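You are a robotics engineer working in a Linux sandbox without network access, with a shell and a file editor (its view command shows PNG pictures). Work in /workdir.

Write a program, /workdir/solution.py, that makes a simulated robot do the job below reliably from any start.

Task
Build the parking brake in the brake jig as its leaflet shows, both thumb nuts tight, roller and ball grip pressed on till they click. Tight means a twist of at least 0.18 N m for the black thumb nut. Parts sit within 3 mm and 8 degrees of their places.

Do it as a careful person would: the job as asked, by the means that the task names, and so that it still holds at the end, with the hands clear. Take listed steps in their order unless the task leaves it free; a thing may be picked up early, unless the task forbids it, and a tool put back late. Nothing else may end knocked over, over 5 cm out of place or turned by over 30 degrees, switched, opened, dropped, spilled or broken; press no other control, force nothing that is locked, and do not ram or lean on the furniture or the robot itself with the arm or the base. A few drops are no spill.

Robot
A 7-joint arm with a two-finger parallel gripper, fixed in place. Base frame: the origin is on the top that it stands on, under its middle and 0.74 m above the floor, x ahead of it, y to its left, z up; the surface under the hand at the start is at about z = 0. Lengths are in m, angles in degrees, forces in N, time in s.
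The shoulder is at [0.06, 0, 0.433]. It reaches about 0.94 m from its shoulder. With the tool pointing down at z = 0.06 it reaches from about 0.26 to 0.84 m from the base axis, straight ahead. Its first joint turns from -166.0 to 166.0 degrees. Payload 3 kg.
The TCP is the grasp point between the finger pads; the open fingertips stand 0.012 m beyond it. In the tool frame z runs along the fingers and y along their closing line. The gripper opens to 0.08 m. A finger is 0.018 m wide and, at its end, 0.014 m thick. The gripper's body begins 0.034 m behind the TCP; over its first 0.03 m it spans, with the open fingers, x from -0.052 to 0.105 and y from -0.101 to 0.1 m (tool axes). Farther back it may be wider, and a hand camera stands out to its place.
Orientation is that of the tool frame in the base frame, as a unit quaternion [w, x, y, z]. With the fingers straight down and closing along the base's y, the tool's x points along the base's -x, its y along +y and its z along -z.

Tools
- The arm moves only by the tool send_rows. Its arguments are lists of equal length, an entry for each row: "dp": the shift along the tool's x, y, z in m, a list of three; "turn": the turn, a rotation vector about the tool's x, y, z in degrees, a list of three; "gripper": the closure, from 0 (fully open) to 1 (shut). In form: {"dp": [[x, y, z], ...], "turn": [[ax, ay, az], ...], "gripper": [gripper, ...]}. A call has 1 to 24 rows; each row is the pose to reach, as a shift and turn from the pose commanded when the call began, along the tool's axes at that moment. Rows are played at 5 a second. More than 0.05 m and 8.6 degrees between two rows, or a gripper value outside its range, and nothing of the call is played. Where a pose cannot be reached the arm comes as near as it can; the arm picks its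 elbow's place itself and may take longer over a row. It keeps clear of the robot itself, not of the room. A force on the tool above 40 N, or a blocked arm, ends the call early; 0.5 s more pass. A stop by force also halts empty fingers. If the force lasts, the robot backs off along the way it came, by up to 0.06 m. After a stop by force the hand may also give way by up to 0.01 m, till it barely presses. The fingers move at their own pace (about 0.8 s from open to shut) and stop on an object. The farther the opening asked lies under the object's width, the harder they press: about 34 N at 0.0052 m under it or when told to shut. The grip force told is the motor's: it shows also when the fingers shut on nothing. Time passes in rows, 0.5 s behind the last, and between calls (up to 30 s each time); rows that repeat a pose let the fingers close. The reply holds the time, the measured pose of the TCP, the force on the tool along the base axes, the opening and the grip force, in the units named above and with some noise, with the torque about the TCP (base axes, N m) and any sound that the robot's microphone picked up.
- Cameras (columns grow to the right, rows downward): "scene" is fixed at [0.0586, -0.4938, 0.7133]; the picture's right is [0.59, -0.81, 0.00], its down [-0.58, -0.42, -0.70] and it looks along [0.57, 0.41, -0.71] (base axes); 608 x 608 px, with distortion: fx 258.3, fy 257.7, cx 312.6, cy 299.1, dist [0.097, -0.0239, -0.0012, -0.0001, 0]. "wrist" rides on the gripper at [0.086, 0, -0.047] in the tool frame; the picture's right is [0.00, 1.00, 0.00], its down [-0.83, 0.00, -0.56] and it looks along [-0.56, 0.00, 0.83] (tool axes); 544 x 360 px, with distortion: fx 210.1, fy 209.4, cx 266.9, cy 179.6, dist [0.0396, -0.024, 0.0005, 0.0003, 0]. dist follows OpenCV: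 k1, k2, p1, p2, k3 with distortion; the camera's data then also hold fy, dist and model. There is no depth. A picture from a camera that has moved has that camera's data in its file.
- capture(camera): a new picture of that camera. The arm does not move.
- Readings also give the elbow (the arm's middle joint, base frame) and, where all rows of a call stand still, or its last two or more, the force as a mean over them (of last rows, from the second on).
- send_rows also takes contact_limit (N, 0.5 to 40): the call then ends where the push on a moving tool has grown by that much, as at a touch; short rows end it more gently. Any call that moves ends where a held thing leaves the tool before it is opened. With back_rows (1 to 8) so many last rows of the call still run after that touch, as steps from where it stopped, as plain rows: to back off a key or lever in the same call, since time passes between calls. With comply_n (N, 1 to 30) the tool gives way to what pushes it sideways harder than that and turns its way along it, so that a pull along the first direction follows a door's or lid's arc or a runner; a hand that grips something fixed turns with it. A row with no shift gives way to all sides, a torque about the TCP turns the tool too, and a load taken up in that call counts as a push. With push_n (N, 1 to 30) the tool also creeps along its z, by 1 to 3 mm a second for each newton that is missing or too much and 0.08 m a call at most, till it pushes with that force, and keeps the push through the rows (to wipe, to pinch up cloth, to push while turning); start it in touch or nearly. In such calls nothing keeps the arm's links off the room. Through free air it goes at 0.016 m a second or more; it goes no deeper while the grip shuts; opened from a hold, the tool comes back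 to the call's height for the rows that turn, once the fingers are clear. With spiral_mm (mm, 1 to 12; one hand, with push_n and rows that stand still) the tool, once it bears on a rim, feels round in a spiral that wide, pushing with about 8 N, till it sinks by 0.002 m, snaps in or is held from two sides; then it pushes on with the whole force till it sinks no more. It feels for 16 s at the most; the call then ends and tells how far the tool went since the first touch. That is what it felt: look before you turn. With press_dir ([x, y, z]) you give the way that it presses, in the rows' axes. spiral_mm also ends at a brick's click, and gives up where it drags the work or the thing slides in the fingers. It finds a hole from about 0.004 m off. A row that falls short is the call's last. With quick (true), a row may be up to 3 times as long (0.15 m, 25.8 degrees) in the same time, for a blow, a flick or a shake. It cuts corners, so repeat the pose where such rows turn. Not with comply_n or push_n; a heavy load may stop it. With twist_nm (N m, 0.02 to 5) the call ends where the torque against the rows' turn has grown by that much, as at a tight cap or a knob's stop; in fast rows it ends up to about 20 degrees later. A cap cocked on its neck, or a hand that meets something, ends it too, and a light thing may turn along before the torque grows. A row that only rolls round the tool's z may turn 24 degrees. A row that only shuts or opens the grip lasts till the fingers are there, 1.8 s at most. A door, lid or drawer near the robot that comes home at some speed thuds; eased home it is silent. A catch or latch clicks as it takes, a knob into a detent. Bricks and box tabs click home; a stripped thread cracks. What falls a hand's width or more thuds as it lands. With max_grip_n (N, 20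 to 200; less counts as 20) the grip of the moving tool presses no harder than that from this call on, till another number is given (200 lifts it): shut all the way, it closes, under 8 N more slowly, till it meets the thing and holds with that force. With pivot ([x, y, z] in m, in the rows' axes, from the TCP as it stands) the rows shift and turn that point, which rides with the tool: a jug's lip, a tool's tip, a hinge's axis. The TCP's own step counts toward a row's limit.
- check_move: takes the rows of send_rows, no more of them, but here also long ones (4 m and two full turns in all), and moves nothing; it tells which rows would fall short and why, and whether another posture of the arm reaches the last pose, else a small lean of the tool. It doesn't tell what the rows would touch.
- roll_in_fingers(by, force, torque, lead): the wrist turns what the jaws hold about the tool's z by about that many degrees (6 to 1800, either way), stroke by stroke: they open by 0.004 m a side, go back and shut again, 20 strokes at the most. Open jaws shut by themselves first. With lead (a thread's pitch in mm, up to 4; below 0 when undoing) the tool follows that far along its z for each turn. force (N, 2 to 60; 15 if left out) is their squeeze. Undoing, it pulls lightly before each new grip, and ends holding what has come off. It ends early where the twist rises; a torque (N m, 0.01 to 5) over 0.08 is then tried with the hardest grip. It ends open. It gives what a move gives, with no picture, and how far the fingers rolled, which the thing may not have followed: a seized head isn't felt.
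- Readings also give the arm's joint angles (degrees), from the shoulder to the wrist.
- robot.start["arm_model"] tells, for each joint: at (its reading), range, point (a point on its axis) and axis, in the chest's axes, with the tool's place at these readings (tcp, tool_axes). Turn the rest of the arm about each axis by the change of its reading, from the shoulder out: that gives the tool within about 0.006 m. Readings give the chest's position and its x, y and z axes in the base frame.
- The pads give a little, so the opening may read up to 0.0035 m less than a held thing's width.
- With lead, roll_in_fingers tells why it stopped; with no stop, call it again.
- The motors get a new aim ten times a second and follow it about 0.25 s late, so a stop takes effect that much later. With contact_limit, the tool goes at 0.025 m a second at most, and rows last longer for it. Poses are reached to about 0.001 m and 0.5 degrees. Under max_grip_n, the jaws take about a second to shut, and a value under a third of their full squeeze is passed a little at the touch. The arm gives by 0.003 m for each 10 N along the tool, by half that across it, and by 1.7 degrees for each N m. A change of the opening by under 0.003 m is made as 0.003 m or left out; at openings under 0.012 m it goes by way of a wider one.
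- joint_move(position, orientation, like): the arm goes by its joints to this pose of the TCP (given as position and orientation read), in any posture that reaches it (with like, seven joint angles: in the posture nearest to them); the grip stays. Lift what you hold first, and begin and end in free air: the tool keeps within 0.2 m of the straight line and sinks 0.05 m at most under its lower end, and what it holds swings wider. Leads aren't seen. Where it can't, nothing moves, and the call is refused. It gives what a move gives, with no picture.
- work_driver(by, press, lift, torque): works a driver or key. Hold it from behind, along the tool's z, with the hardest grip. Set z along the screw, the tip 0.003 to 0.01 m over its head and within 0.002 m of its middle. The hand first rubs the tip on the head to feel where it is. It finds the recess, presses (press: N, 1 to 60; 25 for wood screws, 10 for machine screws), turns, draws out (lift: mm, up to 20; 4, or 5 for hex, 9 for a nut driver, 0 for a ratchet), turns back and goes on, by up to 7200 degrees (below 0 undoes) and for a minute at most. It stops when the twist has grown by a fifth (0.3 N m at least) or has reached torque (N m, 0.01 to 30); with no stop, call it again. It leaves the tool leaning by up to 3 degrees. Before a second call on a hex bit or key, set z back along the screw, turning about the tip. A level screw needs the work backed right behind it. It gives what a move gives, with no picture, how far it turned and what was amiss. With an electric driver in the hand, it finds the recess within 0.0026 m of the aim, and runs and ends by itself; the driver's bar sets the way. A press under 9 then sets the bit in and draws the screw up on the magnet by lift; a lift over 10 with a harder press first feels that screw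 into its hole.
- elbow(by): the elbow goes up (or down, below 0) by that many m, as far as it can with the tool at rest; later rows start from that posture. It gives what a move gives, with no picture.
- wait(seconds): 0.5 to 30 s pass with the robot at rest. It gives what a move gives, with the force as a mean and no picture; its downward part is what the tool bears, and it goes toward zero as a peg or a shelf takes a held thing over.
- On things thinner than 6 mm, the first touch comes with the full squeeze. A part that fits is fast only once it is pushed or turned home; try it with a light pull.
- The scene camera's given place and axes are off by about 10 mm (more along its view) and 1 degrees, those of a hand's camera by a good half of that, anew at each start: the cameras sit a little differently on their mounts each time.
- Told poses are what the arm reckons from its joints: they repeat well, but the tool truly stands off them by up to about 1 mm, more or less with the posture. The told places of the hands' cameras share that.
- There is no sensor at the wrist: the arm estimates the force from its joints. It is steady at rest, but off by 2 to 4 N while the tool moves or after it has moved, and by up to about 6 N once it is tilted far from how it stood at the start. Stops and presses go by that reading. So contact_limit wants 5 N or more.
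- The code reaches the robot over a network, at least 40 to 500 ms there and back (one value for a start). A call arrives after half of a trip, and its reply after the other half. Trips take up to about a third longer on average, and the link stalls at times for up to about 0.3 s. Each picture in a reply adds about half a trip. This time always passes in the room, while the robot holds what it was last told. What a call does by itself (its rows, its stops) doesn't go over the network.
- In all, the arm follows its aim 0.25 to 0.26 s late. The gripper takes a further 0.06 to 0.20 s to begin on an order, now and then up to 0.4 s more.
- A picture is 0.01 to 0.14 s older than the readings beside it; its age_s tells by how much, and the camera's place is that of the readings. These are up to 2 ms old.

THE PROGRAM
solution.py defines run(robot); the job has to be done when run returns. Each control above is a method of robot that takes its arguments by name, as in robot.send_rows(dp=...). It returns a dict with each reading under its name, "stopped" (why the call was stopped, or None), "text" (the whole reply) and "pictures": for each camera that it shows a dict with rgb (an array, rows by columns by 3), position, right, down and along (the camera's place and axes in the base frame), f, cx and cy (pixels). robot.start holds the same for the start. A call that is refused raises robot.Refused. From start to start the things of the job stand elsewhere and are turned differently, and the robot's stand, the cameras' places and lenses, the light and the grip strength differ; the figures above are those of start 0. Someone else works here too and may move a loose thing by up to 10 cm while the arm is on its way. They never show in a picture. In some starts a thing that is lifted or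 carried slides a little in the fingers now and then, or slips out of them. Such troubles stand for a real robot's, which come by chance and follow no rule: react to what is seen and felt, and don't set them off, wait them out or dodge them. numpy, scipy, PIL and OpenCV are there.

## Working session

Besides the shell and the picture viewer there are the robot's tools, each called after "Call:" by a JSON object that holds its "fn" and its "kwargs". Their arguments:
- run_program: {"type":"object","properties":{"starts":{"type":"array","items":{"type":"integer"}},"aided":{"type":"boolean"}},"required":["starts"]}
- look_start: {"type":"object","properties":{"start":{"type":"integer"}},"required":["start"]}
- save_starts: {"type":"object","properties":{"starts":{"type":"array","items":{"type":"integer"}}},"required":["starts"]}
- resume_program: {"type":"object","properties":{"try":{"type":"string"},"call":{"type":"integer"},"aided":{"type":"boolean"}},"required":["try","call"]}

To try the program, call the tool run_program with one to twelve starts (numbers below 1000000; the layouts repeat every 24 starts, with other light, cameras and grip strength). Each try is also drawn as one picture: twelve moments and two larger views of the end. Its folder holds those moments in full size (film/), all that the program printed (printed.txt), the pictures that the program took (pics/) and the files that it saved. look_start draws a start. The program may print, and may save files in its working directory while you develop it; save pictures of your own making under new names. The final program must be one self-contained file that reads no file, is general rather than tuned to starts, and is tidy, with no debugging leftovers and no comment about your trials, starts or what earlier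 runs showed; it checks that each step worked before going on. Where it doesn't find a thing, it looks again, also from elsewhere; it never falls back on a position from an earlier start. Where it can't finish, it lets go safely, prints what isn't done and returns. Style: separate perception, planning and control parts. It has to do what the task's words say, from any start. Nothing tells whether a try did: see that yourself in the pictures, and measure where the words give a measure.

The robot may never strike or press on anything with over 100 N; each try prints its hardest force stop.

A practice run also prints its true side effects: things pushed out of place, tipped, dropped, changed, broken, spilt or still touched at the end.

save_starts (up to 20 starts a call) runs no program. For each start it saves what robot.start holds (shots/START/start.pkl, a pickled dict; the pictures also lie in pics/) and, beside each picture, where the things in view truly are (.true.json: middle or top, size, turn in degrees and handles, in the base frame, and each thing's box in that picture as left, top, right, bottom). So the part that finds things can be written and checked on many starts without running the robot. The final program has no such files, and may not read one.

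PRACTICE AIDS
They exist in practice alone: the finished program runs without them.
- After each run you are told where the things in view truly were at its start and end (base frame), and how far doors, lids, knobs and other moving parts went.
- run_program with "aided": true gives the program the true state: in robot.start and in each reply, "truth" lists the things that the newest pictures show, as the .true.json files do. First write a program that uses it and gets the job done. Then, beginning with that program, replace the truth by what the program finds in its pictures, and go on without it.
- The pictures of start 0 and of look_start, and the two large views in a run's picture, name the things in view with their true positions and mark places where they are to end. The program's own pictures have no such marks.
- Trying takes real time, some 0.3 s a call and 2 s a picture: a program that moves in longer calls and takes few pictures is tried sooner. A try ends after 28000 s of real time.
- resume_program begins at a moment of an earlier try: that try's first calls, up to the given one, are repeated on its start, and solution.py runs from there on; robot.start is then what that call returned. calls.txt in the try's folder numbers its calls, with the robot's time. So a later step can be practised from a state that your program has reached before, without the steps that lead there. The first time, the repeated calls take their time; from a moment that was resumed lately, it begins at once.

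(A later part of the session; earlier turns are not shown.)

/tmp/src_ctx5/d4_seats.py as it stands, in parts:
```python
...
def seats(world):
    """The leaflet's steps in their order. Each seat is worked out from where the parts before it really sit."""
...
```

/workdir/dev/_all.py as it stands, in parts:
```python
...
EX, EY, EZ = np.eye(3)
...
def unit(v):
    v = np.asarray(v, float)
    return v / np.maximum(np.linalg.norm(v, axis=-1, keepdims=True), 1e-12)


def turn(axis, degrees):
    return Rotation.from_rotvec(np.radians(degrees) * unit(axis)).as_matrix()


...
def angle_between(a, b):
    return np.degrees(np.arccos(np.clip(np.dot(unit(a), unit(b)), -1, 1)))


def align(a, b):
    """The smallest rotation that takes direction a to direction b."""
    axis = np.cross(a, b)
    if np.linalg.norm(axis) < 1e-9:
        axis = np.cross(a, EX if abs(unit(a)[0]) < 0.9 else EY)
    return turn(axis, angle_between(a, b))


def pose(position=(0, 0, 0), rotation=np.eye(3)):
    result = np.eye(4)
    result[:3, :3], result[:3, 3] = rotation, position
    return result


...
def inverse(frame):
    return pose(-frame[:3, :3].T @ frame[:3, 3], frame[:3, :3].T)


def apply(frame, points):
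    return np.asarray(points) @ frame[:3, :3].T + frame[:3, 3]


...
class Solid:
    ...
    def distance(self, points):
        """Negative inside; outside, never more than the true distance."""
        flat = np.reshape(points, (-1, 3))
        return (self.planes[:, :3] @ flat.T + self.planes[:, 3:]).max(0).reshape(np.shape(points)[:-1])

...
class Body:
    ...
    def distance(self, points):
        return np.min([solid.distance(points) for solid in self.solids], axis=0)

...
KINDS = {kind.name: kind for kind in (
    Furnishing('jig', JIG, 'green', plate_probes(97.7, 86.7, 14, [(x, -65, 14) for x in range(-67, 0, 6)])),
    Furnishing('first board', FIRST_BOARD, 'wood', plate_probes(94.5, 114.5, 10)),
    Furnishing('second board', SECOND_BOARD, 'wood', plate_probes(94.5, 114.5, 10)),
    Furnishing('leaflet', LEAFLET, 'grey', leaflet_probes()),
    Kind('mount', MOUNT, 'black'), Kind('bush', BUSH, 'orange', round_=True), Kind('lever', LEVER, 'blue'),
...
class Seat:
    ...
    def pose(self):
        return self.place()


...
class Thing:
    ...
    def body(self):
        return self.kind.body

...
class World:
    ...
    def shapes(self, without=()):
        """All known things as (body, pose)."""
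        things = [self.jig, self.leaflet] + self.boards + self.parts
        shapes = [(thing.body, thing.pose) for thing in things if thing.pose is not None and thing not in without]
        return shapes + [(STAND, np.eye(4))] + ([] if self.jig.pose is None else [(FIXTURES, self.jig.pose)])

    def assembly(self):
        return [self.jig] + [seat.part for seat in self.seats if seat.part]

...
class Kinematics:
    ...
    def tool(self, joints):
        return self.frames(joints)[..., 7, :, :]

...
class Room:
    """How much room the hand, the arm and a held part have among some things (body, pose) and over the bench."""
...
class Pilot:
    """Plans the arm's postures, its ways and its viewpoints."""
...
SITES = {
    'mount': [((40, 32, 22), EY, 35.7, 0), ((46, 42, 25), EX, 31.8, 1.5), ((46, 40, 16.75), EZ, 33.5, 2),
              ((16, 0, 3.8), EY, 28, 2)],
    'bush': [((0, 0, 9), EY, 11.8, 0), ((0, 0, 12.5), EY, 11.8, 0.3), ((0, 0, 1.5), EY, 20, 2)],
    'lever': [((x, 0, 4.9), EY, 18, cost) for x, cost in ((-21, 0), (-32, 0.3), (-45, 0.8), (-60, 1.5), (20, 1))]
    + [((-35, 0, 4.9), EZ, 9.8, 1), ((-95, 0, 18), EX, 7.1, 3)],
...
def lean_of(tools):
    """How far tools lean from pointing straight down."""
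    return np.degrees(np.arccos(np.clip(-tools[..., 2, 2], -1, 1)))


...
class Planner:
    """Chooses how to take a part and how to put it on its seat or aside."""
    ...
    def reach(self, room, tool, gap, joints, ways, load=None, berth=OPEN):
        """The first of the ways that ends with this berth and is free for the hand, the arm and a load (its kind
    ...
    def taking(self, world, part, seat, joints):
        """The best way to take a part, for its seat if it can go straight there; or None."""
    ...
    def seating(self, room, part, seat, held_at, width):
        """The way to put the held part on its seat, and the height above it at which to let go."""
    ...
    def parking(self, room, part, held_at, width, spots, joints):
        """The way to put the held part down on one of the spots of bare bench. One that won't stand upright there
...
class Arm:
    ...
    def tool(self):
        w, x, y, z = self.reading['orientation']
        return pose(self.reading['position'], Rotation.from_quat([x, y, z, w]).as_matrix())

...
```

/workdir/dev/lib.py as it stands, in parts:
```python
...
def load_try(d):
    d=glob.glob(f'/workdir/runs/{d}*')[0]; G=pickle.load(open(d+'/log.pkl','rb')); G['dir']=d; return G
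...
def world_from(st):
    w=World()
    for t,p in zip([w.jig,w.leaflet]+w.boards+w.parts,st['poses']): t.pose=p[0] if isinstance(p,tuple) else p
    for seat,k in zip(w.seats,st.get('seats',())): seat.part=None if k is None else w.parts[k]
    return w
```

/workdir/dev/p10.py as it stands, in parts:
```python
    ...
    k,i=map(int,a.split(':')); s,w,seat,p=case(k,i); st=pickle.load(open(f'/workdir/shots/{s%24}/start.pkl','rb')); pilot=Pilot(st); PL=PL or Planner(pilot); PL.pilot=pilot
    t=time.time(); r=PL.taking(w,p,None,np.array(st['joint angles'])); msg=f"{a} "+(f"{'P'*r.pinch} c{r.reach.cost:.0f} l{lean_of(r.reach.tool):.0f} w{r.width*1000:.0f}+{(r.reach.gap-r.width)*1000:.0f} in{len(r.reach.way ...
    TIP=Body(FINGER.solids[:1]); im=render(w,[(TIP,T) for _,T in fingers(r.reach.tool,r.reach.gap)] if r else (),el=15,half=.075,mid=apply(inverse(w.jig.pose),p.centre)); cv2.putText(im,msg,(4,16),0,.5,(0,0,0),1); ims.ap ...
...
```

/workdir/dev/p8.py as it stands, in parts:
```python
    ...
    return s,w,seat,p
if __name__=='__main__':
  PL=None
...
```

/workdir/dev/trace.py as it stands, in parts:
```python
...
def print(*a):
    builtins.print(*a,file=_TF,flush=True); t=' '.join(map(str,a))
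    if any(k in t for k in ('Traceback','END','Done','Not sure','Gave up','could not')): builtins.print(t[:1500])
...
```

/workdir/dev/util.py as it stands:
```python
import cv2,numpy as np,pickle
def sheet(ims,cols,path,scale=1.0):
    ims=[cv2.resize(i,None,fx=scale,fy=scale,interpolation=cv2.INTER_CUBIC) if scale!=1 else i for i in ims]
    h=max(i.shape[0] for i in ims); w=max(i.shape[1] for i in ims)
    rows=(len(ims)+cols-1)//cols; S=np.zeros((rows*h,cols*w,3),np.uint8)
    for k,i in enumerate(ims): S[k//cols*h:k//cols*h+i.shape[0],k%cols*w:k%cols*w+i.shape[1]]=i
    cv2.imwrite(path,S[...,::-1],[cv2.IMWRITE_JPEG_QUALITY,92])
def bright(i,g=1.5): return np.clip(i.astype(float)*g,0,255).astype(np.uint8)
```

```bash
cd /workdir; cat src/a_geometry.py src/b2_seats.py src/d2_room.py
```

```text
"""Builds the parking brake in the brake jig, as its leaflet shows.

Lengths are in metres (shapes are written in millimetres), angles in degrees, and poses are 4 x 4 matrices.
The file has these parts: geometry, shapes, perception, planning, control and the job itself.
"""
import itertools
from functools import cached_property

import cv2
import numpy as np
from scipy.sparse.csgraph import dijkstra
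from scipy.spatial import ConvexHull, cKDTree
from scipy.spatial.transform import Rotation

MM = 1e-3
EX, EY, EZ = np.eye(3)


class Trouble(Exception):
    """A step did not go as planned."""


class Refusal(Trouble):
    """The robot did not make a move."""


# ======================================================================================================================
# Geometry
# ======================================================================================================================

def unit(v):
    v = np.asarray(v, float)
    return v / np.maximum(np.linalg.norm(v, axis=-1, keepdims=True), 1e-12)


def turn(axis, degrees):
    return Rotation.from_rotvec(np.radians(degrees) * unit(axis)).as_matrix()


def turn_vector(rotation):
    return Rotation.from_matrix(rotation).as_rotvec(degrees=True)


def angle_between(a, b):
    return np.degrees(np.arccos(np.clip(np.dot(unit(a), unit(b)), -1, 1)))


def align(a, b):
    """The smallest rotation that takes direction a to direction b."""
    axis = np.cross(a, b)
    if np.linalg.norm(axis) < 1e-9:
        axis = np.cross(a, EX if abs(unit(a)[0]) < 0.9 else EY)
    return turn(axis, angle_between(a, b))


def pose(position=(0, 0, 0), rotation=np.eye(3)):
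    result = np.eye(4)
    result[:3, :3], result[:3, 3] = rotation, position
    return result


def poses(positions, rotations):
    result = np.tile(np.eye(4), (len(positions), 1, 1))
    result[:, :3, :3], result[:, :3, 3] = rotations, positions
    return result


def flat_pose(x, y, z, yaw=0.0):
    return pose((x, y, z), turn(EZ, yaw))


def yaw_of(frame):
    return np.degrees(np.arctan2(frame[1, 0], frame[0, 0]))


def inverse(frame):
    return pose(-frame[:3, :3].T @ frame[:3, 3], frame[:3, :3].T)


def apply(frame, points):
    return np.asarray(points) @ frame[:3, :3].T + frame[:3, 3]


def shifted(frames, by):
    frames = np.array(frames, float)
    frames[..., :3, 3] += by
    return frames


def nudged(frame, step, centre):
    """The frame after a shift step[:3] and a turn step[3:] (radians) about centre."""
    rotation = Rotation.from_rotvec(step[3:]).as_matrix()
    return pose(centre + step[:3] + rotation @ (frame[:3, 3] - centre), rotation @ frame[:3, :3])


def blend(a, b, share):
    rotation = Rotation.from_rotvec(turn_vector(b[:3, :3] @ a[:3, :3].T) * share, degrees=True).as_matrix()
    return pose(a[:3, 3] + share * (b[:3, 3] - a[:3, 3]), rotation @ a[:3, :3])


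def apart(a, b):
    """Distance and angle between two poses."""
    return np.linalg.norm(a[:3, 3] - b[:3, 3]), np.linalg.norm(turn_vector(b[:3, :3] @ a[:3, :3].T))


class Grid:
    """Cubic cells that fill a box."""

    def __init__(self, low, high, cell):
        self.low, self.cell = low.astype(np.float32), np.float32(cell)
        self.points = np.stack(np.meshgrid(*[np.arange(a, b, cell) for a, b in zip(low, high)], indexing='ij'), -1)
        self.shape = self.points.shape[:3]

    def cells(self, points):
        """Indices of the cells nearest to the points."""
        return tuple(np.clip(((points[..., k] - self.low[k]) / self.cell + 0.5).astype(np.int32), 0, self.shape[k] - 1)
                     for k in range(3))


class Solid:
    """A convex solid, the hull of some points (mm). A bore only lends its rims to the outline of its body."""

    def __init__(self, points, material, bore=False):
        hull = ConvexHull(np.asarray(points, float) * MM)
        self.material, self.bore = material, bore
        self.corners = hull.points[hull.vertices]
        self.planes = np.unique(np.round(hull.equations, 7), axis=0)
        self.triangles = hull.points[hull.simplices]
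        self.centre = (self.corners.min(0) + self.corners.max(0)) / 2
        self.radius = np.linalg.norm(self.corners - self.centre, axis=1).max()
        self.large = self.radius > 0.1
        face, side = np.nonzero(hull.neighbors > np.arange(len(hull.neighbors))[:, None])
        normals = np.stack([hull.equations[face, :3], hull.equations[hull.neighbors[face, side], :3]], 1)
        ends = np.stack([self.triangles[face, (side + 1) % 3], self.triangles[face, (side + 2) % 3]], 1)
        bent = np.sum(normals[:, 0] * normals[:, 1], 1) < 0.99999
        self.edge_ends, self.edge_normals = ends[bent], normals[bent]

    def distance(self, points):
        """Negative inside; outside, never more than the true distance."""
        flat = np.reshape(points, (-1, 3))
        return (self.planes[:, :3] @ flat.T + self.planes[:, 3:]).max(0).reshape(np.shape(points)[:-1])

    def blocks(self, points, rays):
        """Which of the rays from the points pass through the solid."""
        outside = points @ self.planes[:, :3].T + self.planes[:, 3] + 0.1 * MM
        rate = rays @ self.planes[:, :3].T
        cross = -outside / np.where(np.abs(rate) < 1e-12, 1e-12, rate)
        return np.maximum(np.where(rate < 0, cross, 0).max(1), 0) < np.where(rate >= 0, cross, 1).min(1)

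    def surface(self, spacing):
        """Points all over the solid, about spacing apart; of a large solid, along its edges only."""
        if self.large:
            spacing = self.radius / 25
            return np.vstack([np.linspace(a, b, 2 + int(np.linalg.norm(b - a) / spacing)) for a, b in self.edge_ends])
        points = [self.corners]
        for a, b, c in self.triangles:
            steps = int(np.ceil(max(np.linalg.norm(b - a), np.linalg.norm(c - a), np.linalg.norm(c - b)) / spacing))
            i, j = np.triu_indices(steps + 1)
            points.append(a + np.outer(i, b - a) / steps + np.outer(j - i, c - a) / steps)
        points = np.vstack(points)
        return points[np.unique(np.floor(points / spacing), axis=0, return_index=True)[1]]


def ring(x, y, z, radius):
    sides = 16 if radius < 2.5 or radius > 30 else 24 if radius < 7 else 36
    angles = np.arange(sides) * 2 * np.pi / sides
    radius *= 1 + (np.pi / sides) ** 2 / 3
    return np.c_[x + radius * np.cos(angles), y + radius * np.sin(angles), np.full(sides, z)]


def slab(discs, bottom, top, material):
    """An upright plate whose outline is the hull of discs (x, y, radius)."""
    return Solid(np.vstack([ring(x, y, z, radius) for x, y, radius in discs for z in (bottom, top)]), material)


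def pin(x, y, radius, bottom, top, material, taper=0.0, tip=0.0, bevel=0.0):
    """An upright cylinder whose radius shrinks by taper over the last tip of its length; its foot may be bevelled."""
    rings = [(bottom, radius - bevel), (bottom + bevel, radius), (top - tip, radius), (top, radius - taper)]
    return Solid(np.vstack([ring(x, y, z, r) for z, r in rings]), material)


def bore(x, y, radius, bottom, top, material):
    return Solid(np.vstack([ring(x, y, z, radius) for z in (bottom, top)]), material, bore=True)


def box(xs, ys, zs, material=None):
    return Solid(list(itertools.product(xs, ys, zs)), material)


def sphere(z, radius, material):
    angles = np.radians(np.arange(-84, 85, 12))
    rings = [ring(0, 0, z + radius * np.sin(a), radius * np.cos(a) * 1.002) for a in angles]
    return Solid(np.vstack(rings), material)


class Body:
    """A rigid thing made of solids, with samples of its edges (for sight) and of its surface (for clearance). The
    steep faces of a shiny one mirror the bench, and so don't show."""

    def __init__(self, solids, edge_step=1.2 * MM, surface_step=2.5 * MM, shiny=False):
        self.solids, self.shiny = [solid for solid in solids if not solid.bore], shiny
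        self.corners = np.vstack([solid.corners for solid in self.solids])
        self.centre = (self.corners.min(0) + self.corners.max(0)) / 2
        self.radius = np.linalg.norm(self.corners - self.centre, axis=1).max()
        self.solid_centres = np.array([solid.centre for solid in self.solids])
        self.solid_radii = np.array([solid.radius for solid in self.solids])
        self.surface = np.vstack([solid.surface(surface_step) for solid in self.solids])
        samples = [self._edge_samples(solid, edge_step) for solid in solids]
        self.edge_points, self.edge_tangents, self.edge_normals, self.edge_lengths = map(np.concatenate, zip(*samples))
        self.edge_solid = np.concatenate([np.full(len(s[0]), k) for k, s in enumerate(samples)])
        self.edge_is_rim = np.array([solid.bore for solid in solids])[self.edge_solid]
        self.edge_material = np.array([solid.material or '' for solid in solids])[self.edge_solid]
        self.edge_is_sharp = np.sum(self.edge_normals[:, 0] * self.edge_normals[:, 1], 1) < 0.65

    def _edge_samples(self, solid, step):
        along = solid.edge_ends[:, 1] - solid.edge_ends[:, 0]
        lengths = np.linalg.norm(along, axis=1)
        counts = np.maximum(1, np.round(lengths / step)).astype(int)
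        edge = np.repeat(np.arange(len(counts)), counts)
        share = (np.concatenate([np.arange(n) for n in counts]) + 0.5) / counts[edge]
        points, normals = solid.edge_ends[edge, 0] + share[:, None] * along[edge], solid.edge_normals[edge]
        keep = np.ones(len(points), bool)
        if solid.bore:
            keep = np.abs(normals[:, :, 2]).max(1) > 0.99
        else:
            lean = 0.05 * MM * unit(normals[:, 0] - normals[:, 1])
            for other in self.solids:
                if other is not solid:
                    covered = [other.distance(points + sign * lean) < 0 for sign in (1, -1)]
                    keep &= ~(covered[0] | covered[1]) if other.material == solid.material else ~(
                        covered[0] & covered[1])
        return points[keep], unit(along)[edge][keep], normals[keep], (lengths / counts)[edge][keep]

    def distance(self, points):
        return np.min([solid.distance(points) for solid in self.solids], axis=0)

    def may_block(self, points, eye):
        rays = eye - points
        share = np.clip(np.sum((self.centre - points) * rays, 1) / np.sum(rays * rays, 1), 0, 1)
        return np.linalg.norm(points + share[:, None] * rays - self.centre, axis=1).min() < self.radius

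    def blocks(self, points, eye):
        """Which of the points the body hides from the eye."""
        rays = eye - points
        offsets = self.solid_centres[:, None] - points
        share = np.clip(np.sum(offsets * rays, 2) / np.sum(rays * rays, 1), 0, 1)
        near = np.linalg.norm(share[..., None] * rays - offsets, axis=2) < self.solid_radii[:, None]
        hidden = np.zeros(len(points), bool)
        for solid, rows in zip(self.solids, near):
            if rows.any():
                hidden[rows] |= solid.blocks(points[rows], rays[rows])
        return hidden

    def outline(self, eye, up, most):
        """Every so-manieth of the edge samples that show from the eye, which of them lie on the silhouette, the way
        out across them, and the stride."""
        facing = np.einsum('nij,nj->ni', self.edge_normals, eye - self.edge_points) > 0
        cap_shows = np.any(facing & (np.abs(self.edge_normals[:, :, 2]) > 0.99), axis=1)
        dull = self.shiny & facing & (self.edge_normals @ up < 0.4) & (np.abs(self.edge_tangents @ up) < 0.7)[:, None]
        facing &= ~dull
        contour = (facing[:, 0] != facing[:, 1]) & ~self.edge_is_rim
        index = np.flatnonzero(np.where(self.edge_is_rim, cap_shows, contour | (facing.all(1) & self.edge_is_sharp)))
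        stride = 1 + len(index) // most
        index = index[::stride]
        index = index[~self.blocks(self.edge_points[index], eye)]
        points, contour, dull, rim = self.edge_points[index], contour[index], dull[index], self.edge_is_rim[index]
        outward = np.sum(self.edge_normals[index] * (dull | ~dull.any(1, keepdims=True))[..., None], 1)
        outward[rim] *= (-1, -1, 0)
        across = unit(np.cross(points - eye, self.edge_tangents[index]))
        beside = points + 1 * MM * across * np.sign(np.sum(across * outward, 1))[:, None]
        if len(self.solids) > 1 and self.radius < 0.1:
            contour &= dull.any(1) | ~self.blocks(2 * beside - eye, eye)
        return index, contour, outward, stride


# ======================================================================================================================
# The leaflet
# ======================================================================================================================

class Seat:
    """One step of the leaflet. place() tells where its part goes, from where the parts before it really sit. The part
    meets its pins at entry above that, and the tool may lean by so much as it puts the part there. A part that is
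    screwed or pressed on slides freely only till it stands off by so much."""
    FIXINGS = {None: (25, 2), 'screw': (6, 9.2), 'press': (12, 4)}

    def __init__(self, name, place, entry, fixing=None):
        self.name, self.place, self.entry, self.fixing, self.part = name, place, entry * MM, fixing, None
        self.lean, self.stand_off = np.multiply(self.FIXINGS[fixing], (1, MM))

    @property
    def pose(self):
        return self.place()


def point_on(thing, x, y, z):
    return apply(thing.pose, np.array([x, y, z]) * MM)


def level_pose(origin, towards):
    return flat_pose(*origin, np.degrees(np.arctan2(*(towards - origin)[1::-1])))


def leaflet_steps(jig):
    """The seats in the leaflet's order."""
    def on(bearer, x, height):
        return lambda: bearer.part.pose @ flat_pose(x * MM, 0, height * MM)

    def between_guides(stud, guides, yaw):
        return lambda: level_pose(point_on(mount.part, stud, 0, 11), point_on(jig, *guides, 0)) @ flat_pose(0, 0, 0, yaw)

    def across_pins():
        first, second = point_on(lever.part, 28, 0, 10), point_on(shoe_arm.part, 40, 0, 10)
        return level_pose((first + second) / 2, second) @ flat_pose(-LINK_PITCH / 2 * MM, 0, 0)

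    def on_both_studs(name, height, fixing=None):
        return [Seat(name, on(mount, stud, height), 50 - height, fixing) for stud in (0, STUD_PITCH)]

    mount = Seat('mount', lambda: jig.pose @ flat_pose(-8 * MM, 5 * MM, 14 * MM), 9.2)
    lever = Seat('lever', between_guides(0, (-63.2, 51.3), 180), 39)
    shoe_arm = Seat('shoe arm', between_guides(STUD_PITCH, (58.05, -52.1), 0), 39)
    return [mount, *on_both_studs('bush', 8), lever, shoe_arm, Seat('link', across_pins, 10.5),
            *on_both_studs('collar', 22), Seat('cover', on(mount, 0, 33), 17),
            *on_both_studs('thumb nut', 39, 'screw'), Seat('roller', on(shoe_arm, 72, 10), 36, 'press'),
            Seat('ball grip', on(lever, -95, 10), 14, 'press')]


# ======================================================================================================================
# Planning: room for the hand, and ways through it
# ======================================================================================================================

class Room:
    """How much room the hand, the arm and a held part have among some things (body, pose) and over the bench."""
    PALM_MARGIN, ARM_MARGIN, PLENTY = 3 * MM, 8 * MM, 0.03

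    def __init__(self, things, floor=0.0):
        self.things, self.floor = things, floor
        self.large = [(solid, inverse(frame)) for body, frame in things for solid in body.solids if solid.large]
        points = np.vstack([apply(frame, body.surface) for body, frame in things])
        self.points = points[points[:, 2] > 0.5 * MM]
        self.tree = cKDTree(self.points)

    def from_large(self, points, near=0.06):
        """The distance of points from the bench and from the large solids."""
        room, flat = points[..., 2] - self.floor, points.reshape(-1, 3)
        middle = (flat.min(0) + flat.max(0)) / 2
        for solid, back in self.large:
            if solid.distance(apply(back, middle)) < np.linalg.norm(flat.max(0) - middle) + near:
                room = np.minimum(room, solid.distance(apply(back, points)))
        return room

    def for_points(self, points):
        return np.minimum(self.from_large(points), self.tree.query(points, distance_upper_bound=0.12)[0])

    def for_hand(self, tools, gaps):
        return in_batches(self._for_hand, tools, np.broadcast_to(gaps, len(tools)), size=100)

    def _for_hand(self, tools, gaps):
        axes, places = tools[:, :3, :3], tools[:, None, :3, 3]
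        tips = FINGER.corners + gaps[:, None, None] / 2 * EY
        tips = np.concatenate([tips, tips * (1, -1, 1)], 1) @ axes.transpose(0, 2, 1) + places
        palms = PALM.corners @ axes.transpose(0, 2, 1) + places
        room = np.minimum(self.from_large(tips).min(1), self.from_large(palms).min(1) - self.PALM_MARGIN)
        corners = np.concatenate([tips, palms], 1).reshape(-1, 3)
        near = np.all((self.points > corners.min(0) - self.PLENTY) & (self.points < corners.max(0) + self.PLENTY), 1)
        local = (axes.transpose(0, 2, 1) @ self.points[near].T - (places @ axes).transpose(0, 2, 1)).astype(np.float32)
        return np.minimum(room, hand_distance(*local.swapaxes(0, 1), gaps, self.PALM_MARGIN))

    def for_arm(self, kinematics, joints):
        return (self.for_points(kinematics.spheres(joints)) - kinematics.SPHERES[:, 4]).min(-1) - self.ARM_MARGIN

    def for_part(self, body, frames):
        points = body.surface[::1 + len(body.surface) // 150]
        return self.for_points(points @ frames[:, :3, :3].transpose(0, 2, 1) + frames[:, None, :3, 3]).min(1)

    def for_load(self, kind, frames):
        """The room round a part that is drawn out of its place, up to a few mm; below 0 where it would catch."""
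        axes, places = frames[:, :3, :3], frames[:, None, :3, 3]
        skins = kind.body.surface[::1 + len(kind.body.surface) // 150] @ axes.transpose(0, 2, 1) + places
        near = np.all((self.points > skins.min((0, 1)) - 5 * MM) & (self.points < skins.max((0, 1)) + 5 * MM), 1)
        depths = kind.distances[kind.grid.cells((self.points[near] - places) @ axes)]
        return np.minimum(self.from_large(skins).min(1), depths.min(1, initial=4 * MM))


def hand_distance(x, y, z, gaps, palm_margin):
    """How near sets of points, each in the frame of its tool, come to the hand; up to Room.PLENTY."""
    room, y = np.full(len(x), Room.PLENTY), np.abs(y)
    for body, ys, margin in ((FINGER, y - gaps[:, None].astype(np.float32) / 2, 0), (PALM, y, palm_margin)):
        for solid in body.solids:
            boxed = np.zeros(x.shape, np.float32)
            for values, low, high in zip((x, ys, z), solid.corners.min(0).tolist(), solid.corners.max(0).tolist()):
                np.maximum(boxed, np.abs(values - (low + high) / 2) - (high - low) / 2, out=boxed)
            rows, columns = np.divmod(np.flatnonzero(boxed < np.maximum(room + margin, 1 * MM)[:, None]), max(x.shape[1], 1))
            points = np.c_[x[rows, columns], ys[rows, columns], z[rows, columns]]
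            np.minimum.at(room, rows, solid.distance(points) - margin)
    return room


class Pilot:
    """Plans the arm's postures, its ways and its viewpoints."""
    TRAVEL_WEIGHTS = np.array([1.0, 1.0, 0.7, 0.7, 0.5, 0.5, 0.35]) / 90
    BERTH, HOMES = 0.018, ((5, 145, 30), (-20, 140, 60), (-25, 158, 47))

    def __init__(self, start):
        self.kinematics = Kinematics(start)

    def travel(self, a, b):
        return np.linalg.norm((a - b) * self.TRAVEL_WEIGHTS, axis=-1)

    def postures(self, room, tools, rise=0.0):
        """Joint angles for tool poses, and their awkwardness; infinite where the arm can't get there. They are chosen
        so that the tool can also rise from there."""
        def rated(wrists):
            postures = kinematics.solve(tools, wrists)
            costs = kinematics.awkwardness(postures)
            if rise:
                costs = (costs + np.minimum(kinematics.awkwardness(kinematics.solve(shifted(tools, rise * EZ), wrists)), 8)) / 2
            return postures, costs

        kinematics, rows = self.kinematics, np.arange(len(tools))
        if not len(tools):
            return np.zeros((0, 7)), np.zeros(0)
        coarse = rated(np.tile(np.arange(kinematics.low[6] + 4, kinematics.high[6], 9), (len(tools), 1)))
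        fine = rated(np.nan_to_num(coarse[0][rows, coarse[1].argmin(1), 6:]) + np.array([-4.5, -3, -1.5, 1.5, 3, 4.5]))
        postures, costs = (np.concatenate(pair, 1) for pair in zip(coarse, fine))
        joints, best = np.zeros((len(tools), 7)), np.full(len(tools), np.inf)
        for column in np.argsort(costs, 1).T[[0, 6, 9, 12, 15]]:
            open_ = np.flatnonzero((best == np.inf) & (costs[rows, column] < np.inf))
            if len(open_):
                open_ = open_[room.for_arm(kinematics, postures[open_, column[open_]]) > 0]
                joints[open_], best[open_] = postures[open_, column[open_]], costs[open_, column[open_]]
        return joints, best

    def follow(self, room, joints, tools):
        """The posture after the tool has gone through these poses, or None if the arm can't follow."""
        for tool in tools:
            before, joints = joints, self.kinematics.solve_near(tool, joints, 3)
            if joints is None or np.abs(joints - before).max() > 25 or room.for_arm(self.kinematics, joints) < 0:
                return None
        return joints

    def clearance(self, room, joints, gap, load):
        """The room left in some postures; load is a held body with its pose in the tool, or None."""
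        tools = self.kinematics.tool(joints)
        free = np.minimum(room.for_hand(tools, gap), room.for_arm(self.kinematics, joints))
        return np.minimum(free, room.for_part(load[0], tools @ load[1])) if load else free

    def way_is_free(self, room, start, goal, gap, load):
        """Whether an even turn of the joints keeps clear; near its ends, the way may be as tight as they are."""
        joints = np.linspace(start, goal, 4 + int(np.abs(goal - start).max() / 2.5))
        free, places = self.clearance(room, joints, gap, load), self.kinematics.tool(joints)[:, :3, 3]
        gone = np.cumsum(np.r_[0, np.linalg.norm(np.diff(places, axis=0), axis=1) + 1 * MM])
        wanted = np.minimum(free[0] + 0.06 * gone, free[-1] + 0.06 * (gone[-1] - gone)) - 1.5 * MM
        return np.all(free >= np.minimum(wanted, self.BERTH))

    def postures_above(self, joints):
        """Postures in which the tool stands higher than in this one, and that are no more twisted."""
        kinematics, tool = self.kinematics, self.kinematics.tool(joints)
        outward = (tool[:3, 3] - kinematics.shoulder) * (1, 1, 0)
        bearing, excess = np.degrees(np.arctan2(outward[1], outward[0])), np.linalg.norm(outward) - 0.5
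        shifts = [rise * EZ - np.clip(excess, -rise, rise / 2) * unit(outward) for rise in (0.04, 0.09, 0.17)]
        shifts += [rise * EZ for rise in (0.05, 0.12, 0.2) if excess < 0]
        lifted = [kinematics.solve_near(shifted(tool, shift), joints, 15) for shift in shifts]
        lifted = [posture for posture in lifted if posture is not None
                  and kinematics.is_easy(posture, 168) >= kinematics.is_easy(joints, 168)]
        return lifted + [joints - (0, 8, 0, 0, 0, 0, 0)] + [np.r_[bearing, shoulder, 0, elbow, 0, wrist, joints[6]]
                                                            for shoulder, elbow, wrist in self.HOMES]

    def route(self, room, start, goal, gap, load=None, trail=()):
        """Postures that lead from start to goal by the shortest free way, or None. The trail of postures that the arm
        came by may serve to get out of a corner."""
        if self.way_is_free(room, start, goal, gap, load):
            return [goal]
        stops = np.array([start, goal, *trail] + [posture for joints in (start, goal, (start + goal) / 2)
                                                  for posture in self.postures_above(joints)])
        free = self.clearance(room, stops, gap, load)
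        stops = stops[(np.arange(len(stops)) < 2) | (free > np.clip(free[:2].min() + 3 * MM, 6 * MM, self.BERTH))]
        lengths, checked = self.travel(stops[:, None], stops) + 0.2, set()
        lengths[0, 1] = np.inf
        for _ in range(70):
            before, path = dijkstra(lengths, indices=0, return_predecessors=True)[1], [1]
            while path[0] > 0:
                path.insert(0, before[path[0]])
            if path[0] < 0:
                break
            legs = [leg for leg in zip(path, path[1:]) if leg not in checked]
            if not legs:
                return list(stops[path[1:]])
            checked.add(legs[0])
            if not self.way_is_free(room, *stops[list(legs[0])], gap, load):
                lengths[legs[0]] = lengths[legs[0][::-1]] = np.inf
        return None

    def viewpoints(self, room, target, distances, leans, gap):
        """Postures in which the camera looks at the target, leaning so far from the vertical: joints, eyes, costs."""
        aim = CAMERA[:3, :3] @ unit((0, -0.12, 1))
        choices = list(itertools.product(range(len(distances)), range(len(leans)), range(0, 360, 30)))
        axes = np.array([turn(EZ, yaw) @ DOWN @ turn(EY, angle_between(aim, EZ) - leans[k]) for _, k, yaw in choices])
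        eyes = target - np.array([distances[k] for k, _, _ in choices])[:, None] * (axes @ aim)
        tools = np.array([pose(eye - rotation @ CAMERA[:3, 3], rotation) for eye, rotation in zip(eyes, axes)])
        free = room.for_hand(tools, gap) > self.BERTH
        joints, costs = self.postures(room, tools[free])
        costs += np.array([0.6 * near + 0.35 * lean for near, lean, _ in choices])[free] + 2 * (joints[:, 3] > 161)
        good = (costs < np.inf) & self.kinematics.is_easy(joints, 168)
        return joints[good], eyes[free][good], costs[good]
```

```bash
cd /workdir/dev; cat p8.py fake.py; cat > r2.py <<'E'
"""regrasp chains from all stable resting poses: r2.py [kinds]"""
from lib import *
G=load_try('028_start246'); st=G['states'][min(k for k in G['states'] if k>20)]
start=pickle.load(open('/workdir/shots/6/start.pkl','rb'))
pilot=Pilot(start); P=Planner(pilot)
def com_of(kind):
    gp=kind.grid.points.reshape(-1,3); return gp[kind.body.distance(gp)<0].mean(0)
def topple(kind,R,com):
    C=kind.body.corners[ConvexHull(kind.body.corners).vertices]-com; u=R[2].copy(); R=R.copy()
    for it in range(4000):
        k=(C@u).argmin(); g=-C[k]; g=g-u*(g@u)
        u2=unit(u-0.003*unit(g)); R=R@align(u2,u); u=u2
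    return R
def stage(name):
    w=world_from(st)
    for p in w.parts: p.pose=None
    k=[s.name for s in w.seats].index(name)
    for seat in w.seats[:k]:
        p=next(p for p in w.parts if p.name==seat.name and p not in w.assembly()); p.pose,seat.part=seat.pose,p
    return w,w.seats[k],next(p for p in w.parts if p.name==name and p not in w.assembly())
def rest(kind,R,xy):
    T=pose((0,0,0),R); c=apply(T,kind.body.centre); return pose((xy[0]-c[0],xy[1]-c[1],-apply(T,kind.body.corners)[:,2].min()),R)
def rests(kind,com):
    out=[]
    for R in Rotation.random(60,random_state=1).as_matrix():
        R=topple(kind,R,com); key=(lambda u:np.array([np.hypot(*u[:2]),0,u[2]]) if kind.round else u)
        if all(angle_between(key(R[2]),key(o[2]))>12 for o in out): out.append(R)
    return out
def chain(name,R,xy,com,verbose=False):
    w,seat,part=stage(name); kind=part.kind; part.pose=rest(kind,R,xy); joints=np.array([20.,0,0,130,0,45,0]); log=[]; P.failures=[]
    for n in range(6):
        tilt=angle_between(part.pose[:3,2],EZ); tilted=kind.round and min(tilt,180-tilt if len(kind.flips)>1 else 999)>1.5
        plan=P.taking(w,part,None if tilted else seat,joints)
        if plan is None: return log+[f'{tilt:.0f} NOGRIP']
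        held=inverse(plan.reach.tool)@part.pose; room=Room(w.shapes([part])); tl=plan.reach.tool
        s=f"{tilt:.0f}{'p' if plan.pinch else 'g'}{lean_of(tl):.0f}"
        if not (tilted or plan.pinch) and P.seating(room,part,seat,held,plan.width)[0]: return log+[s+' ok']
        r=P.parking(room,part,held,plan.width,st['spots'],plan.reach.joints)
        if r is None: return log+[s+' NOPARK']
        T=r.tool@held; log.append(s+f">{lean_of(r.tool):.0f}:{angle_between(T[:3,2],EZ):.0f}+{apply(T,kind.body.corners)[:,2].min()*1e3:.0f}"); joints=r.joints
        part.pose=rest(kind,topple(kind,T[:3,:3],com),apply(T,kind.body.centre))
    return log+['LOOP']
if __name__=='__main__':
  for name in sys.argv[1:] or SITES:
    kind=KINDS[name]; com=com_of(kind); print(name,'com',com*1e3,flush=True)
    for R in rests(kind,com):
        for xy,yaw in (((0.48,0.03),0),((0.35,0.02),130)):
            t=time.time(); print('  up',R[2].round(2),' | '.join(chain(name,turn(EZ,yaw)@R,xy,com)),f'{time.time()-t:.0f}s',flush=True)
E
export OMP_NUM_THREADS=1; (timeout 560 python3 r2.py "thumb nut" bush collar link cover roller > o1.txt 2>&1 &) ; timeout 560 python3 r2.py mount lever "shoe arm" "ball grip" > o2.txt 2>&1; sleep 5; cat o1.txt o2.txt
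```

```text
"""p8.py stages count [chain] : planner on simulated drops"""
from p1 import *
from drop import stage
DR=pickle.load(open('drops.pkl','rb')); WS=[24+s for s in (2,5,7,11,12,13,3,9)]
def case(k,i):
    s=WS[i%len(WS)]; w=world_of(s)
    for p in w.parts: p.pose=None
    for seat in w.seats[:k]:
        p=next(p for p in w.parts if p.name==seat.name and p not in w.assembly()); p.pose,seat.part=seat.pose,p
    seat=w.seats[k]; p=next(p for p in w.parts if p.name==seat.name and p not in w.assembly()); p.pose=w.jig.pose@DR[k][i]
    p.pose=max(p.pose@np.array(p.kind.flips),key=lambda F:F[2,2])
    return s,w,seat,p
if __name__=='__main__':
  PL=None
  for k in map(int,sys.argv[1].split(',')):
    res=[]; t0=time.time()
    for i in eval(sys.argv[2]):
        s,w,seat,p=case(k,i)
        if np.any(np.abs(apply(DR[k][i],p.body.centre)[:2])>(.125,.115)): continue
        st=pickle.load(open(f'/workdir/shots/{s%24}/start.pkl','rb')); pilot=Pilot(st); PL=PL or Planner(pilot); PL.pilot=pilot
        tilt=angle_between(p.pose[:3,2],EZ); t1=time.time(); r=PL.taking(w,p,seat if tilt<.5 or not p.kind.round else None,np.array(st['joint angles']))
        res.append(f"{i}:t{tilt:.0f}:"+(f"{'P'*r.pinch}{r.reach.cost:.0f}{'w'*(len(r.way_out)-1)}" if r else 'NO')+(f'({time.time()-t1:.0f}s)' if time.time()-t1>8 else ''))
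    print(k,seat.name,sum('NO' in x for x in res),'/',len(res),' '.join(res),f'{time.time()-t0:.0f}s',flush=True)
"""kinematic stand-in for the robot (no pictures): catches crashes offline"""
from lib import *
class Fake:
    class Refused(Exception): pass
    def __init__(s,k):
        s.start=pickle.load(open(f'/workdir/shots/{k%24}/start.pkl','rb')); s.r=dict(s.start); s.K=Kinematics(s.start); s.n=0
    def _set(s,T,q):
        x,y,z,w=Rotation.from_matrix(T[:3,:3]).as_quat(); s.r={**s.r,'position':list(T[:3,3]),'orientation':[w,x,y,z],'joint angles':list(q)}; s.T=T; s.n+=1; return s.r
    def joint_move(s,position,orientation,like): return s._set(s.K.tool(np.array(like)),like)
    def wait(s,seconds): return s.r
    def capture(s,camera):
        C=s.T@CAMERA; return {'pictures':{'wrist':{**s.start['pictures']['wrist'],'position':C[:3,3],'right':C[:3,0],'down':C[:3,1],'along':C[:3,2]}}}
thumb nut com [0.05 0.05 9.65]
  up [-0.71 -0.71 -0.  ] 90g50>35:5+-0 | 0g0 ok 2s
  up [-0.71 -0.71 -0.  ] 90g50>35:5+-0 | 0g0 ok 2s
  up [-0.  0.  1.] 0g0 ok 1s
  up [-0.  0.  1.] 0g0 ok 1s
  up [ 0.  0. -1.] 180g0>0:180+-0 | 180g0>0:180+-0 | 180g0>0:180+-0 | 180g0>0:180+-0 | 180g0>0:180+-0 | 180g0>0:180+-0 | LOOP 3s
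  up [ 0.  0. -1.] 180g0>0:180+-0 | 180g0>0:180+-0 | 180g0>0:180+-0 | 180g0>0:180+-0 | 180g0>0:180+-0 | 180g0>0:180+-0 | LOOP 3s
  up [ 0.63 -0.44  0.64] 50g20>28:2+-0 | 0g0 ok 2s
  up [ 0.63 -0.44  0.64] 50g30>20:0+0 | 0g0 ok 2s
bush com [-0.01 -0.01  5.5 ]
  up [-0.66 -0.66 -0.36] 111g11>0:100+-0 | 111g11>0:100+-0 | 111g11>0:100+-0 | 111g11>0:100+-0 | 111g11>0:100+-0 | 111g11>0:100+-0 | LOOP 4s
  up [-0.66 -0.66 -0.36] 111g1>25:85+-0 | 111g11>0:100+-0 | 111g11>0:100+-0 | 111g11>0:100+-0 | 111g11>0:100+-0 | 111g11>0:100+-0 | LOOP 4s
  up [0. 0. 1.] 0g0 ok 1s
  up [0. 0. 1.] 0g0 ok 1s
  up [ 0.  0. -1.] 180g30>50:100+-0 | 111g11>0:100+0 | 111g11>0:100+0 | 111g11>0:100+0 | 111g11>0:100+0 | 111g11>0:100+0 | LOOP 4s
  up [ 0.  0. -1.] 180g30>50:100+-0 | 111g11>0:100+0 | 111g11>0:100+-0 | 111g11>0:100+-0 | 111g11>0:100+-0 | 111g11>0:100+0 | LOOP 5s
collar com [0.03 0.03 5.5 ]
  up [-0.71 -0.71  0.  ] 90g50>28:12+0 | 0g0 ok 2s
  up [-0.71 -0.71  0.  ] 90g50>28:168+-0 | 180g0 ok 2s
  up [-0. -0.  1.] 0g0 ok 1s
  up [-0. -0.  1.] 0g0 ok 1s
  up [-0. -0. -1.] 180g0 ok 1s
  up [-0. -0. -1.] 180g0 ok 1s
link com [23.36  0.39  3.5 ]
  up [-0. -0. -1.] 180g0 ok 1s
  up [-0. -0. -1.] 180g0 ok 1s
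  up [-0. -1.  0.] 90g50>28:12+1 | 0g0 ok 2s
  up [-0. -1.  0.] 90g0>0:90+0 | 90g50>28:12+1 | 0g0 ok 3s
  up [ 0. -0.  1.] 0g0 ok 1s
  up [ 0. -0.  1.] 0g0 ok 1s
  up [-0.  1.  0.] 90g50>28:12+1 | 0g0 ok 2s
  up [-0.  1.  0.] 90g50>28:168+1 | 180g0 ok 2s
cover com [28.03 -3.88  3.  ]
  up [-0.  0. -1.] 180g0 ok 0s
  up [-0.  0. -1.] 180g0 ok 0s
  up [0. 0. 1.] 0g0 ok 0s
  up [0. 0. 1.] 0g0 ok 0s
  up [-0.49  0.87 -0.  ] 90g1>0:90+-0 | 90g1>0:90+-0 | 90g1>16:106+-0 | 180g0 ok 2s
  up [-0.49  0.87 -0.  ] 90g1>0:90+-0 | 90g1>0:90+-0 | 90g1>0:90+-0 | 90g1>0:90+-0 | 90g1>0:90+-0 | 90g1>0:90+-0 | LOOP 4s
  up [-0. -1.  0.] 90g0>0:90+0 | 90g0>0:90+0 | 90g0>0:90+0 | 90g0>0:90+0 | 90g0>0:90+0 | 90g0>0:90+0 | LOOP 4s
  up [-0. -1.  0.] 90g0>0:90+0 | 90g0>0:90+0 | 90g0>0:90+0 | 90g0>0:90+0 | 90g0>0:90+0 | 90g0>0:90+0 | LOOP 4s
  up [0.49 0.87 0.  ] 90g1>0:90+0 | 90g1>0:90+0 | 90g1>0:90+0 | 90g1>0:90+0 | 90g1>0:90+0 | 90g1>0:90+0 | LOOP 4s
  up [0.49 0.87 0.  ] 90g9>0:90+0 | 90g1>0:90+0 | 90g1>0:90+0 | 90g1>0:90+0 | 90g1>0:90+0 | 90g1>0:90+0 | LOOP 4s
roller com [ 0.  0. 23.]
  up [-0.71 -0.71  0.  ] 90g50>40:0+0 | 0g0 ok 7s
  up [-0.71 -0.71  0.  ] 90g50>40:0+0 | 0g0 ok 7s
  up [0. 0. 1.] 0g0 ok 5s
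  up [0. 0. 1.] 0g0 ok 4s
  up [-0. -0. -1.] 180g60>28:92+-0 | 90g50>40:0+0 | 0g0 ok 9s
  up [-0. -0. -1.] 180g60>28:92+-0 | 90g50>40:0+0 | 0g0 ok 9s
mount com [39.73 20.95 14.17]
  up [-0.99 -0.17 -0.  ] 90g31>50:10+-0 | 0g0 ok 1s
  up [-0.99 -0.17 -0.  ] 90g14>0:100+-0 | 104g44>50:10+-0 | 0g0 ok 2s
  up [ 0. -1.  0.] 90p7>0:87+0 | 90p6>0:89+0 | 90p5>0:89+0 | 90p3>20:85+0 | 90p4>0:86+0 | 90p8>0:90+-0 | LOOP 58s
  up [ 0. -1.  0.] 90p17>0:90+-0 | 90p7>0:89+-0 | 90p5>0:88+-0 | 90p6>25:84+0 | 90g15>20:86+0 | 90g15>20:86+0 | LOOP 41s
  up [0. 0. 1.] 0g0 ok 0s
  up [0. 0. 1.] 0g0 ok 0s
  up [ 0.71 -0.71  0.  ] 90g25>0:90+-0 | 90g25>0:90+-0 | 90g25>9:86+0 | 90g25>19:86+-0 | 90g25>20:86+-0 | 90g25>22:86+-0 | LOOP 3s
  up [ 0.71 -0.71  0.  ] 90g25>0:90+-0 | 90g25>0:90+-0 | 90g25>0:90+-0 | 90g25>12:86+0 | 90g25>7:86+0 | 90g25>13:86+0 | LOOP 4s
  up [-0.97 -0.03 -0.25] 104g5>0:100+-0 | 104g44>50:10+-0 | 0g0 ok 2s
  up [-0.97 -0.03 -0.25] 104g5>0:100+-0 | 104g44>50:10+-0 | 0g0 ok 2s
  up [ 0.    0.97 -0.25] 104g44>60:0+0 | 0g0 ok 1s
  up [ 0.    0.97 -0.25] 104g16>20:100+-0 | 104g44>60:0+0 | 0g0 ok 2s
  up [ 0.   -0.33 -0.94] 161g11>50:100+-0 | 90p1>20:86+0 | 90g15>20:86+0 | 90g15>20:86+0 | 90g15>20:86+0 | 90g15>20:86+0 | LOOP 14s
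  up [ 0.   -0.33 -0.94] 161g49>42:108+-0 | 104g44>60:0+0 | 0g0 ok 2s
lever com [-33.48   0.35   5.35]
  up [ 0.03 -0.95 -0.31] 108g18>0:90+0 | 90g50>35:5+0 | 0g0 ok 2s
  up [ 0.03 -0.95 -0.31] 108g28>20:86+0 | 90g50>35:5+0 | 0g0 ok 2s
  up [ 0.03 -1.    0.  ] 90g50>35:5+0 | 0g0 ok 1s
  up [ 0.03 -1.    0.  ] 90g50>35:5+0 | 0g0 ok 1s
  up [-0. -0.  1.] 0g0 ok 0s
  up [-0. -0.  1.] 0g0 ok 0s
  up [ 0.03  0.92 -0.38] 112g22>0:90+0 | 90g50>35:5+-0 | 0g0 ok 2s
  up [ 0.03  0.92 -0.38] 112g22>0:90+0 | 90g50>35:5+-0 | 0g0 ok 2s
  up [ 0.03 -0.94  0.35] 70g40>28:2+0 | 0g0 ok 2s
  up [ 0.03 -0.94  0.35] 70g50 ok 0s
  up [0.03 1.   0.  ] 90g50>35:5+-0 | 0g0 ok 1s
  up [0.03 1.   0.  ] 90g50>35:5+-0 | 0g0 ok 2s
  up [-0.   -0.84 -0.54] 122p22>0:100+-0 | 90g50>35:5+0 | 0g0 ok 8s
  up [-0.   -0.84 -0.54] 122p22>0:100+0 | 90g50>35:5+0 | 0g0 ok 7s
shoe arm com [38.55  0.27  8.28]
  up [-0.04 -1.   -0.  ] 90g50>40:0+0 | 0g0 ok 2s
  up [-0.04 -1.   -0.  ] 90g2>0:90+0 | 90g50>40:0+0 | 0g0 ok 2s
  up [-0. -0.  1.] 0g0 ok 1s
  up [-0. -0.  1.] 0g0 ok 1s
  up [-0.04  1.   -0.  ] 90g30>60:0+0 | 0g0 ok 2s
  up [-0.04  1.   -0.  ] 90g30>60:0+0 | 0g0 ok 2s
ball grip com [-0.   -0.   19.51]
  up [-0.67 -0.67 -0.31] 108g18>20:70+0 | 70g40>28:2+0 | 0g0 ok 6s
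  up [-0.67 -0.67 -0.31] 108g2>25:85+0 | 84g54>28:2+0 | 0g0 ok 6s
  up [-0.09 -0.99 -0.1 ] 96g56>40:0+0 | 0g0 ok 5s
  up [-0.09 -0.99 -0.1 ] 96g56>40:0+0 | 0g0 ok 5s
  up [-0. -0.  1.] 0g0 ok 3s
  up [-0. -0.  1.] 0g0 ok 3s
  up [-0.94 -0.08  0.34] 70g40>28:2+-0 | 0g0 ok 4s
  up [-0.94 -0.08  0.34] 70g40>28:2+-0 | 0g0 ok 4s
  up [ 0.5  -0.71 -0.5 ] 120g20>28:72+-0 | 72g42>28:2+-0 | 0g0 ok 6s
  up [ 0.5  -0.71 -0.5 ] 120g0>25:95+-0 | 84g54>28:2+0 | 0g0 ok 6s
  up [-0.42  0.9   0.11] 84g54>28:2+-0 | 0g0 ok 5s
  up [-0.42  0.9   0.11] 84g54>28:2+-0 | 0g0 ok 5s
  up [ 0.24  0.33 -0.91] 156g37>28:92+-0 | 84g54>28:2+0 | 0g0 ok 7s
  up [ 0.24  0.33 -0.91] 156g22>40:100+0 | 96g56>40:0+0 | 0g0 ok 7s
```

```bash
cd /workdir; cp -r src dev/src_028; grep -n "def ramp" -A4 src/*.py; grep -n "def climb" -A22 src/*.py; cat src/c3_world.py; grep -n "set_downs\|\.failures" src/*.py
```

```text
src/c1_views.py:7:def ramp(value, none, full):
src/c1_views.py-8-    return np.clip((value - none) / (full - none), 0, 1)
src/c1_views.py-9-
src/c1_views.py-10-
src/c1_views.py-11-def bench_colour(rgb):
src/c2_search.py:89:def climb(rate, centres, rotations, spread, rounds, brood, origin=np.zeros(3), is_round=False, kept=6):
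src/c2_search.py-90-    """Better and better poses, bred from the best of those given; the best distinct ones with their rates. origin is
src/c2_search.py-91-    where the poses' origin lies from the centres."""
src/c2_search.py-92-    random, marks = np.random.default_rng(1), np.eye(3)[2:] if is_round else np.eye(3)[::2]
src/c2_search.py-93-    for count in range(rounds):
src/c2_search.py-94-        rates = in_batches(rate, centres, rotations)
src/c2_search.py-95-        traits = np.c_[centres / 0.01, (marks @ rotations.transpose(0, 2, 1)).reshape(len(rates), -1) / 0.5]
src/c2_search.py-96-        best, rest = [], np.argsort(-rates)[:2000]
src/c2_search.py-97-        while len(rest) and len(best) < max(kept, 40 * 0.7 ** count):
src/c2_search.py-98-            best.append(rest[0])
src/c2_search.py-99-            rest = rest[np.linalg.norm(traits[rest] - traits[rest[0]], axis=1) > 1]
src/c2_search.py-100-        if count == rounds - 1:
src/c2_search.py-101-            return [(rates[k], pose(centres[k] + rotations[k] @ origin, rotations[k])) for k in best]
src/c2_search.py-102-        parents = np.resize(best, brood)
src/c2_search.py-103-        steps = random.normal(size=(brood, 6)) * spread * 0.75 ** count
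src/c2_search.py-104-        steps[:len(best)] = 0
src/c2_search.py-105-        centres = centres[parents] + steps[:, :3]
src/c2_search.py-106-        rotations = Rotation.from_rotvec(steps[:, 3:]).as_matrix() @ rotations[parents]
src/c2_search.py-107-
src/c2_search.py-108-
src/c2_search.py-109-def find_flat(kind, views, known, frame, xs, ys, yaws, tries=1500):
src/c2_search.py-110-    """A thing that stands level in a region of the frame's plane, with its score."""
src/c2_search.py-111-    def rate(centres, rotations):


class Thing:
    """One thing in the scene, as last seen. Its pose is None while it is lost."""

    def __init__(self, name):
        self.name, self.kind, self.pose = name, KINDS[name], None

    @property
    def body(self):
        return self.kind.body

    @property
    def centre(self):
        return apply(self.pose, self.body.centre)


class World:
    """What is known of the scene."""
    PART_NAMES = ('link', 'cover', 'collar', 'collar', 'lever', 'ball grip', 'bush', 'bush', 'mount', 'roller',
                  'thumb nut', 'thumb nut', 'shoe arm')

    def __init__(self):
        self.jig, self.leaflet = Thing('jig'), Thing('leaflet')
        self.boards = [Thing('first board'), Thing('second board')]
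        self.parts, self.seats = [Thing(name) for name in self.PART_NAMES], leaflet_steps(self.jig)

    def shapes(self, without=()):
        """All known things as (body, pose)."""
        things = [self.jig, self.leaflet] + self.boards + self.parts
        shapes = [(thing.body, thing.pose) for thing in things if thing.pose is not None and thing not in without]
        return shapes + [(STAND, np.eye(4))] + ([] if self.jig.pose is None else [(FIXTURES, self.jig.pose)])

    def assembly(self):
        return [self.jig] + [seat.part for seat in self.seats if seat.part]

    def loose(self):
        return [part for part in self.parts if part not in self.assembly() and part.pose is not None]

    def lying_on(self, part):
        """The loose parts that reach over this one."""
        def covers(other):
            points = apply(other.pose, other.body.surface)
            points = points[np.linalg.norm((points - part.centre)[:, :2], axis=1) < part.body.radius]
            return any(np.any(part.body.distance(apply(inverse(part.pose), points - drop * EZ)) < -1 * MM)
                       for drop in np.arange(5, 30, 4) * MM)
        return [other for other in self.loose() if other is not part and covers(other)]

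    def lies_on_another(self, part):
        return any(part in self.lying_on(other) for other in self.loose())

    def on_jig(self):
        """The loose parts that reach over the jig's plate."""
        return [part for part in self.loose()
                if JIG_PLATE.distance(apply(inverse(self.jig.pose) @ part.pose, part.body.surface) * (1, 1, 0)
                                      + 7 * MM * EZ).min() < 0]
src/d3_grips.py:113:        self.failures, self.random = [], np.random.default_rng(1)
src/d3_grips.py:124:        for failure in self.failures:
src/d3_grips.py:180:    def set_downs(self, body, grips, width):
src/d3_grips.py:213:            onward = 6 + self.set_downs(part.body, grips.frames[used], grips.widths[used].max())[0]
src/d3_grips.py:240:        return tools, widths, postures, costs + here + self.set_downs(part.body, inverse(part.pose) @ tools, widths.max())[0] / 3
src/d3_grips.py:276:        options = [self.set_downs(part.body, flip @ inverse(held_at)[None], width) for flip in part.kind.flips]
src/f2_hands.py:65:        self.planner.failures.append(reach.tool)
src/f2_hands.py:88:        self.planner.failures.pop()
```

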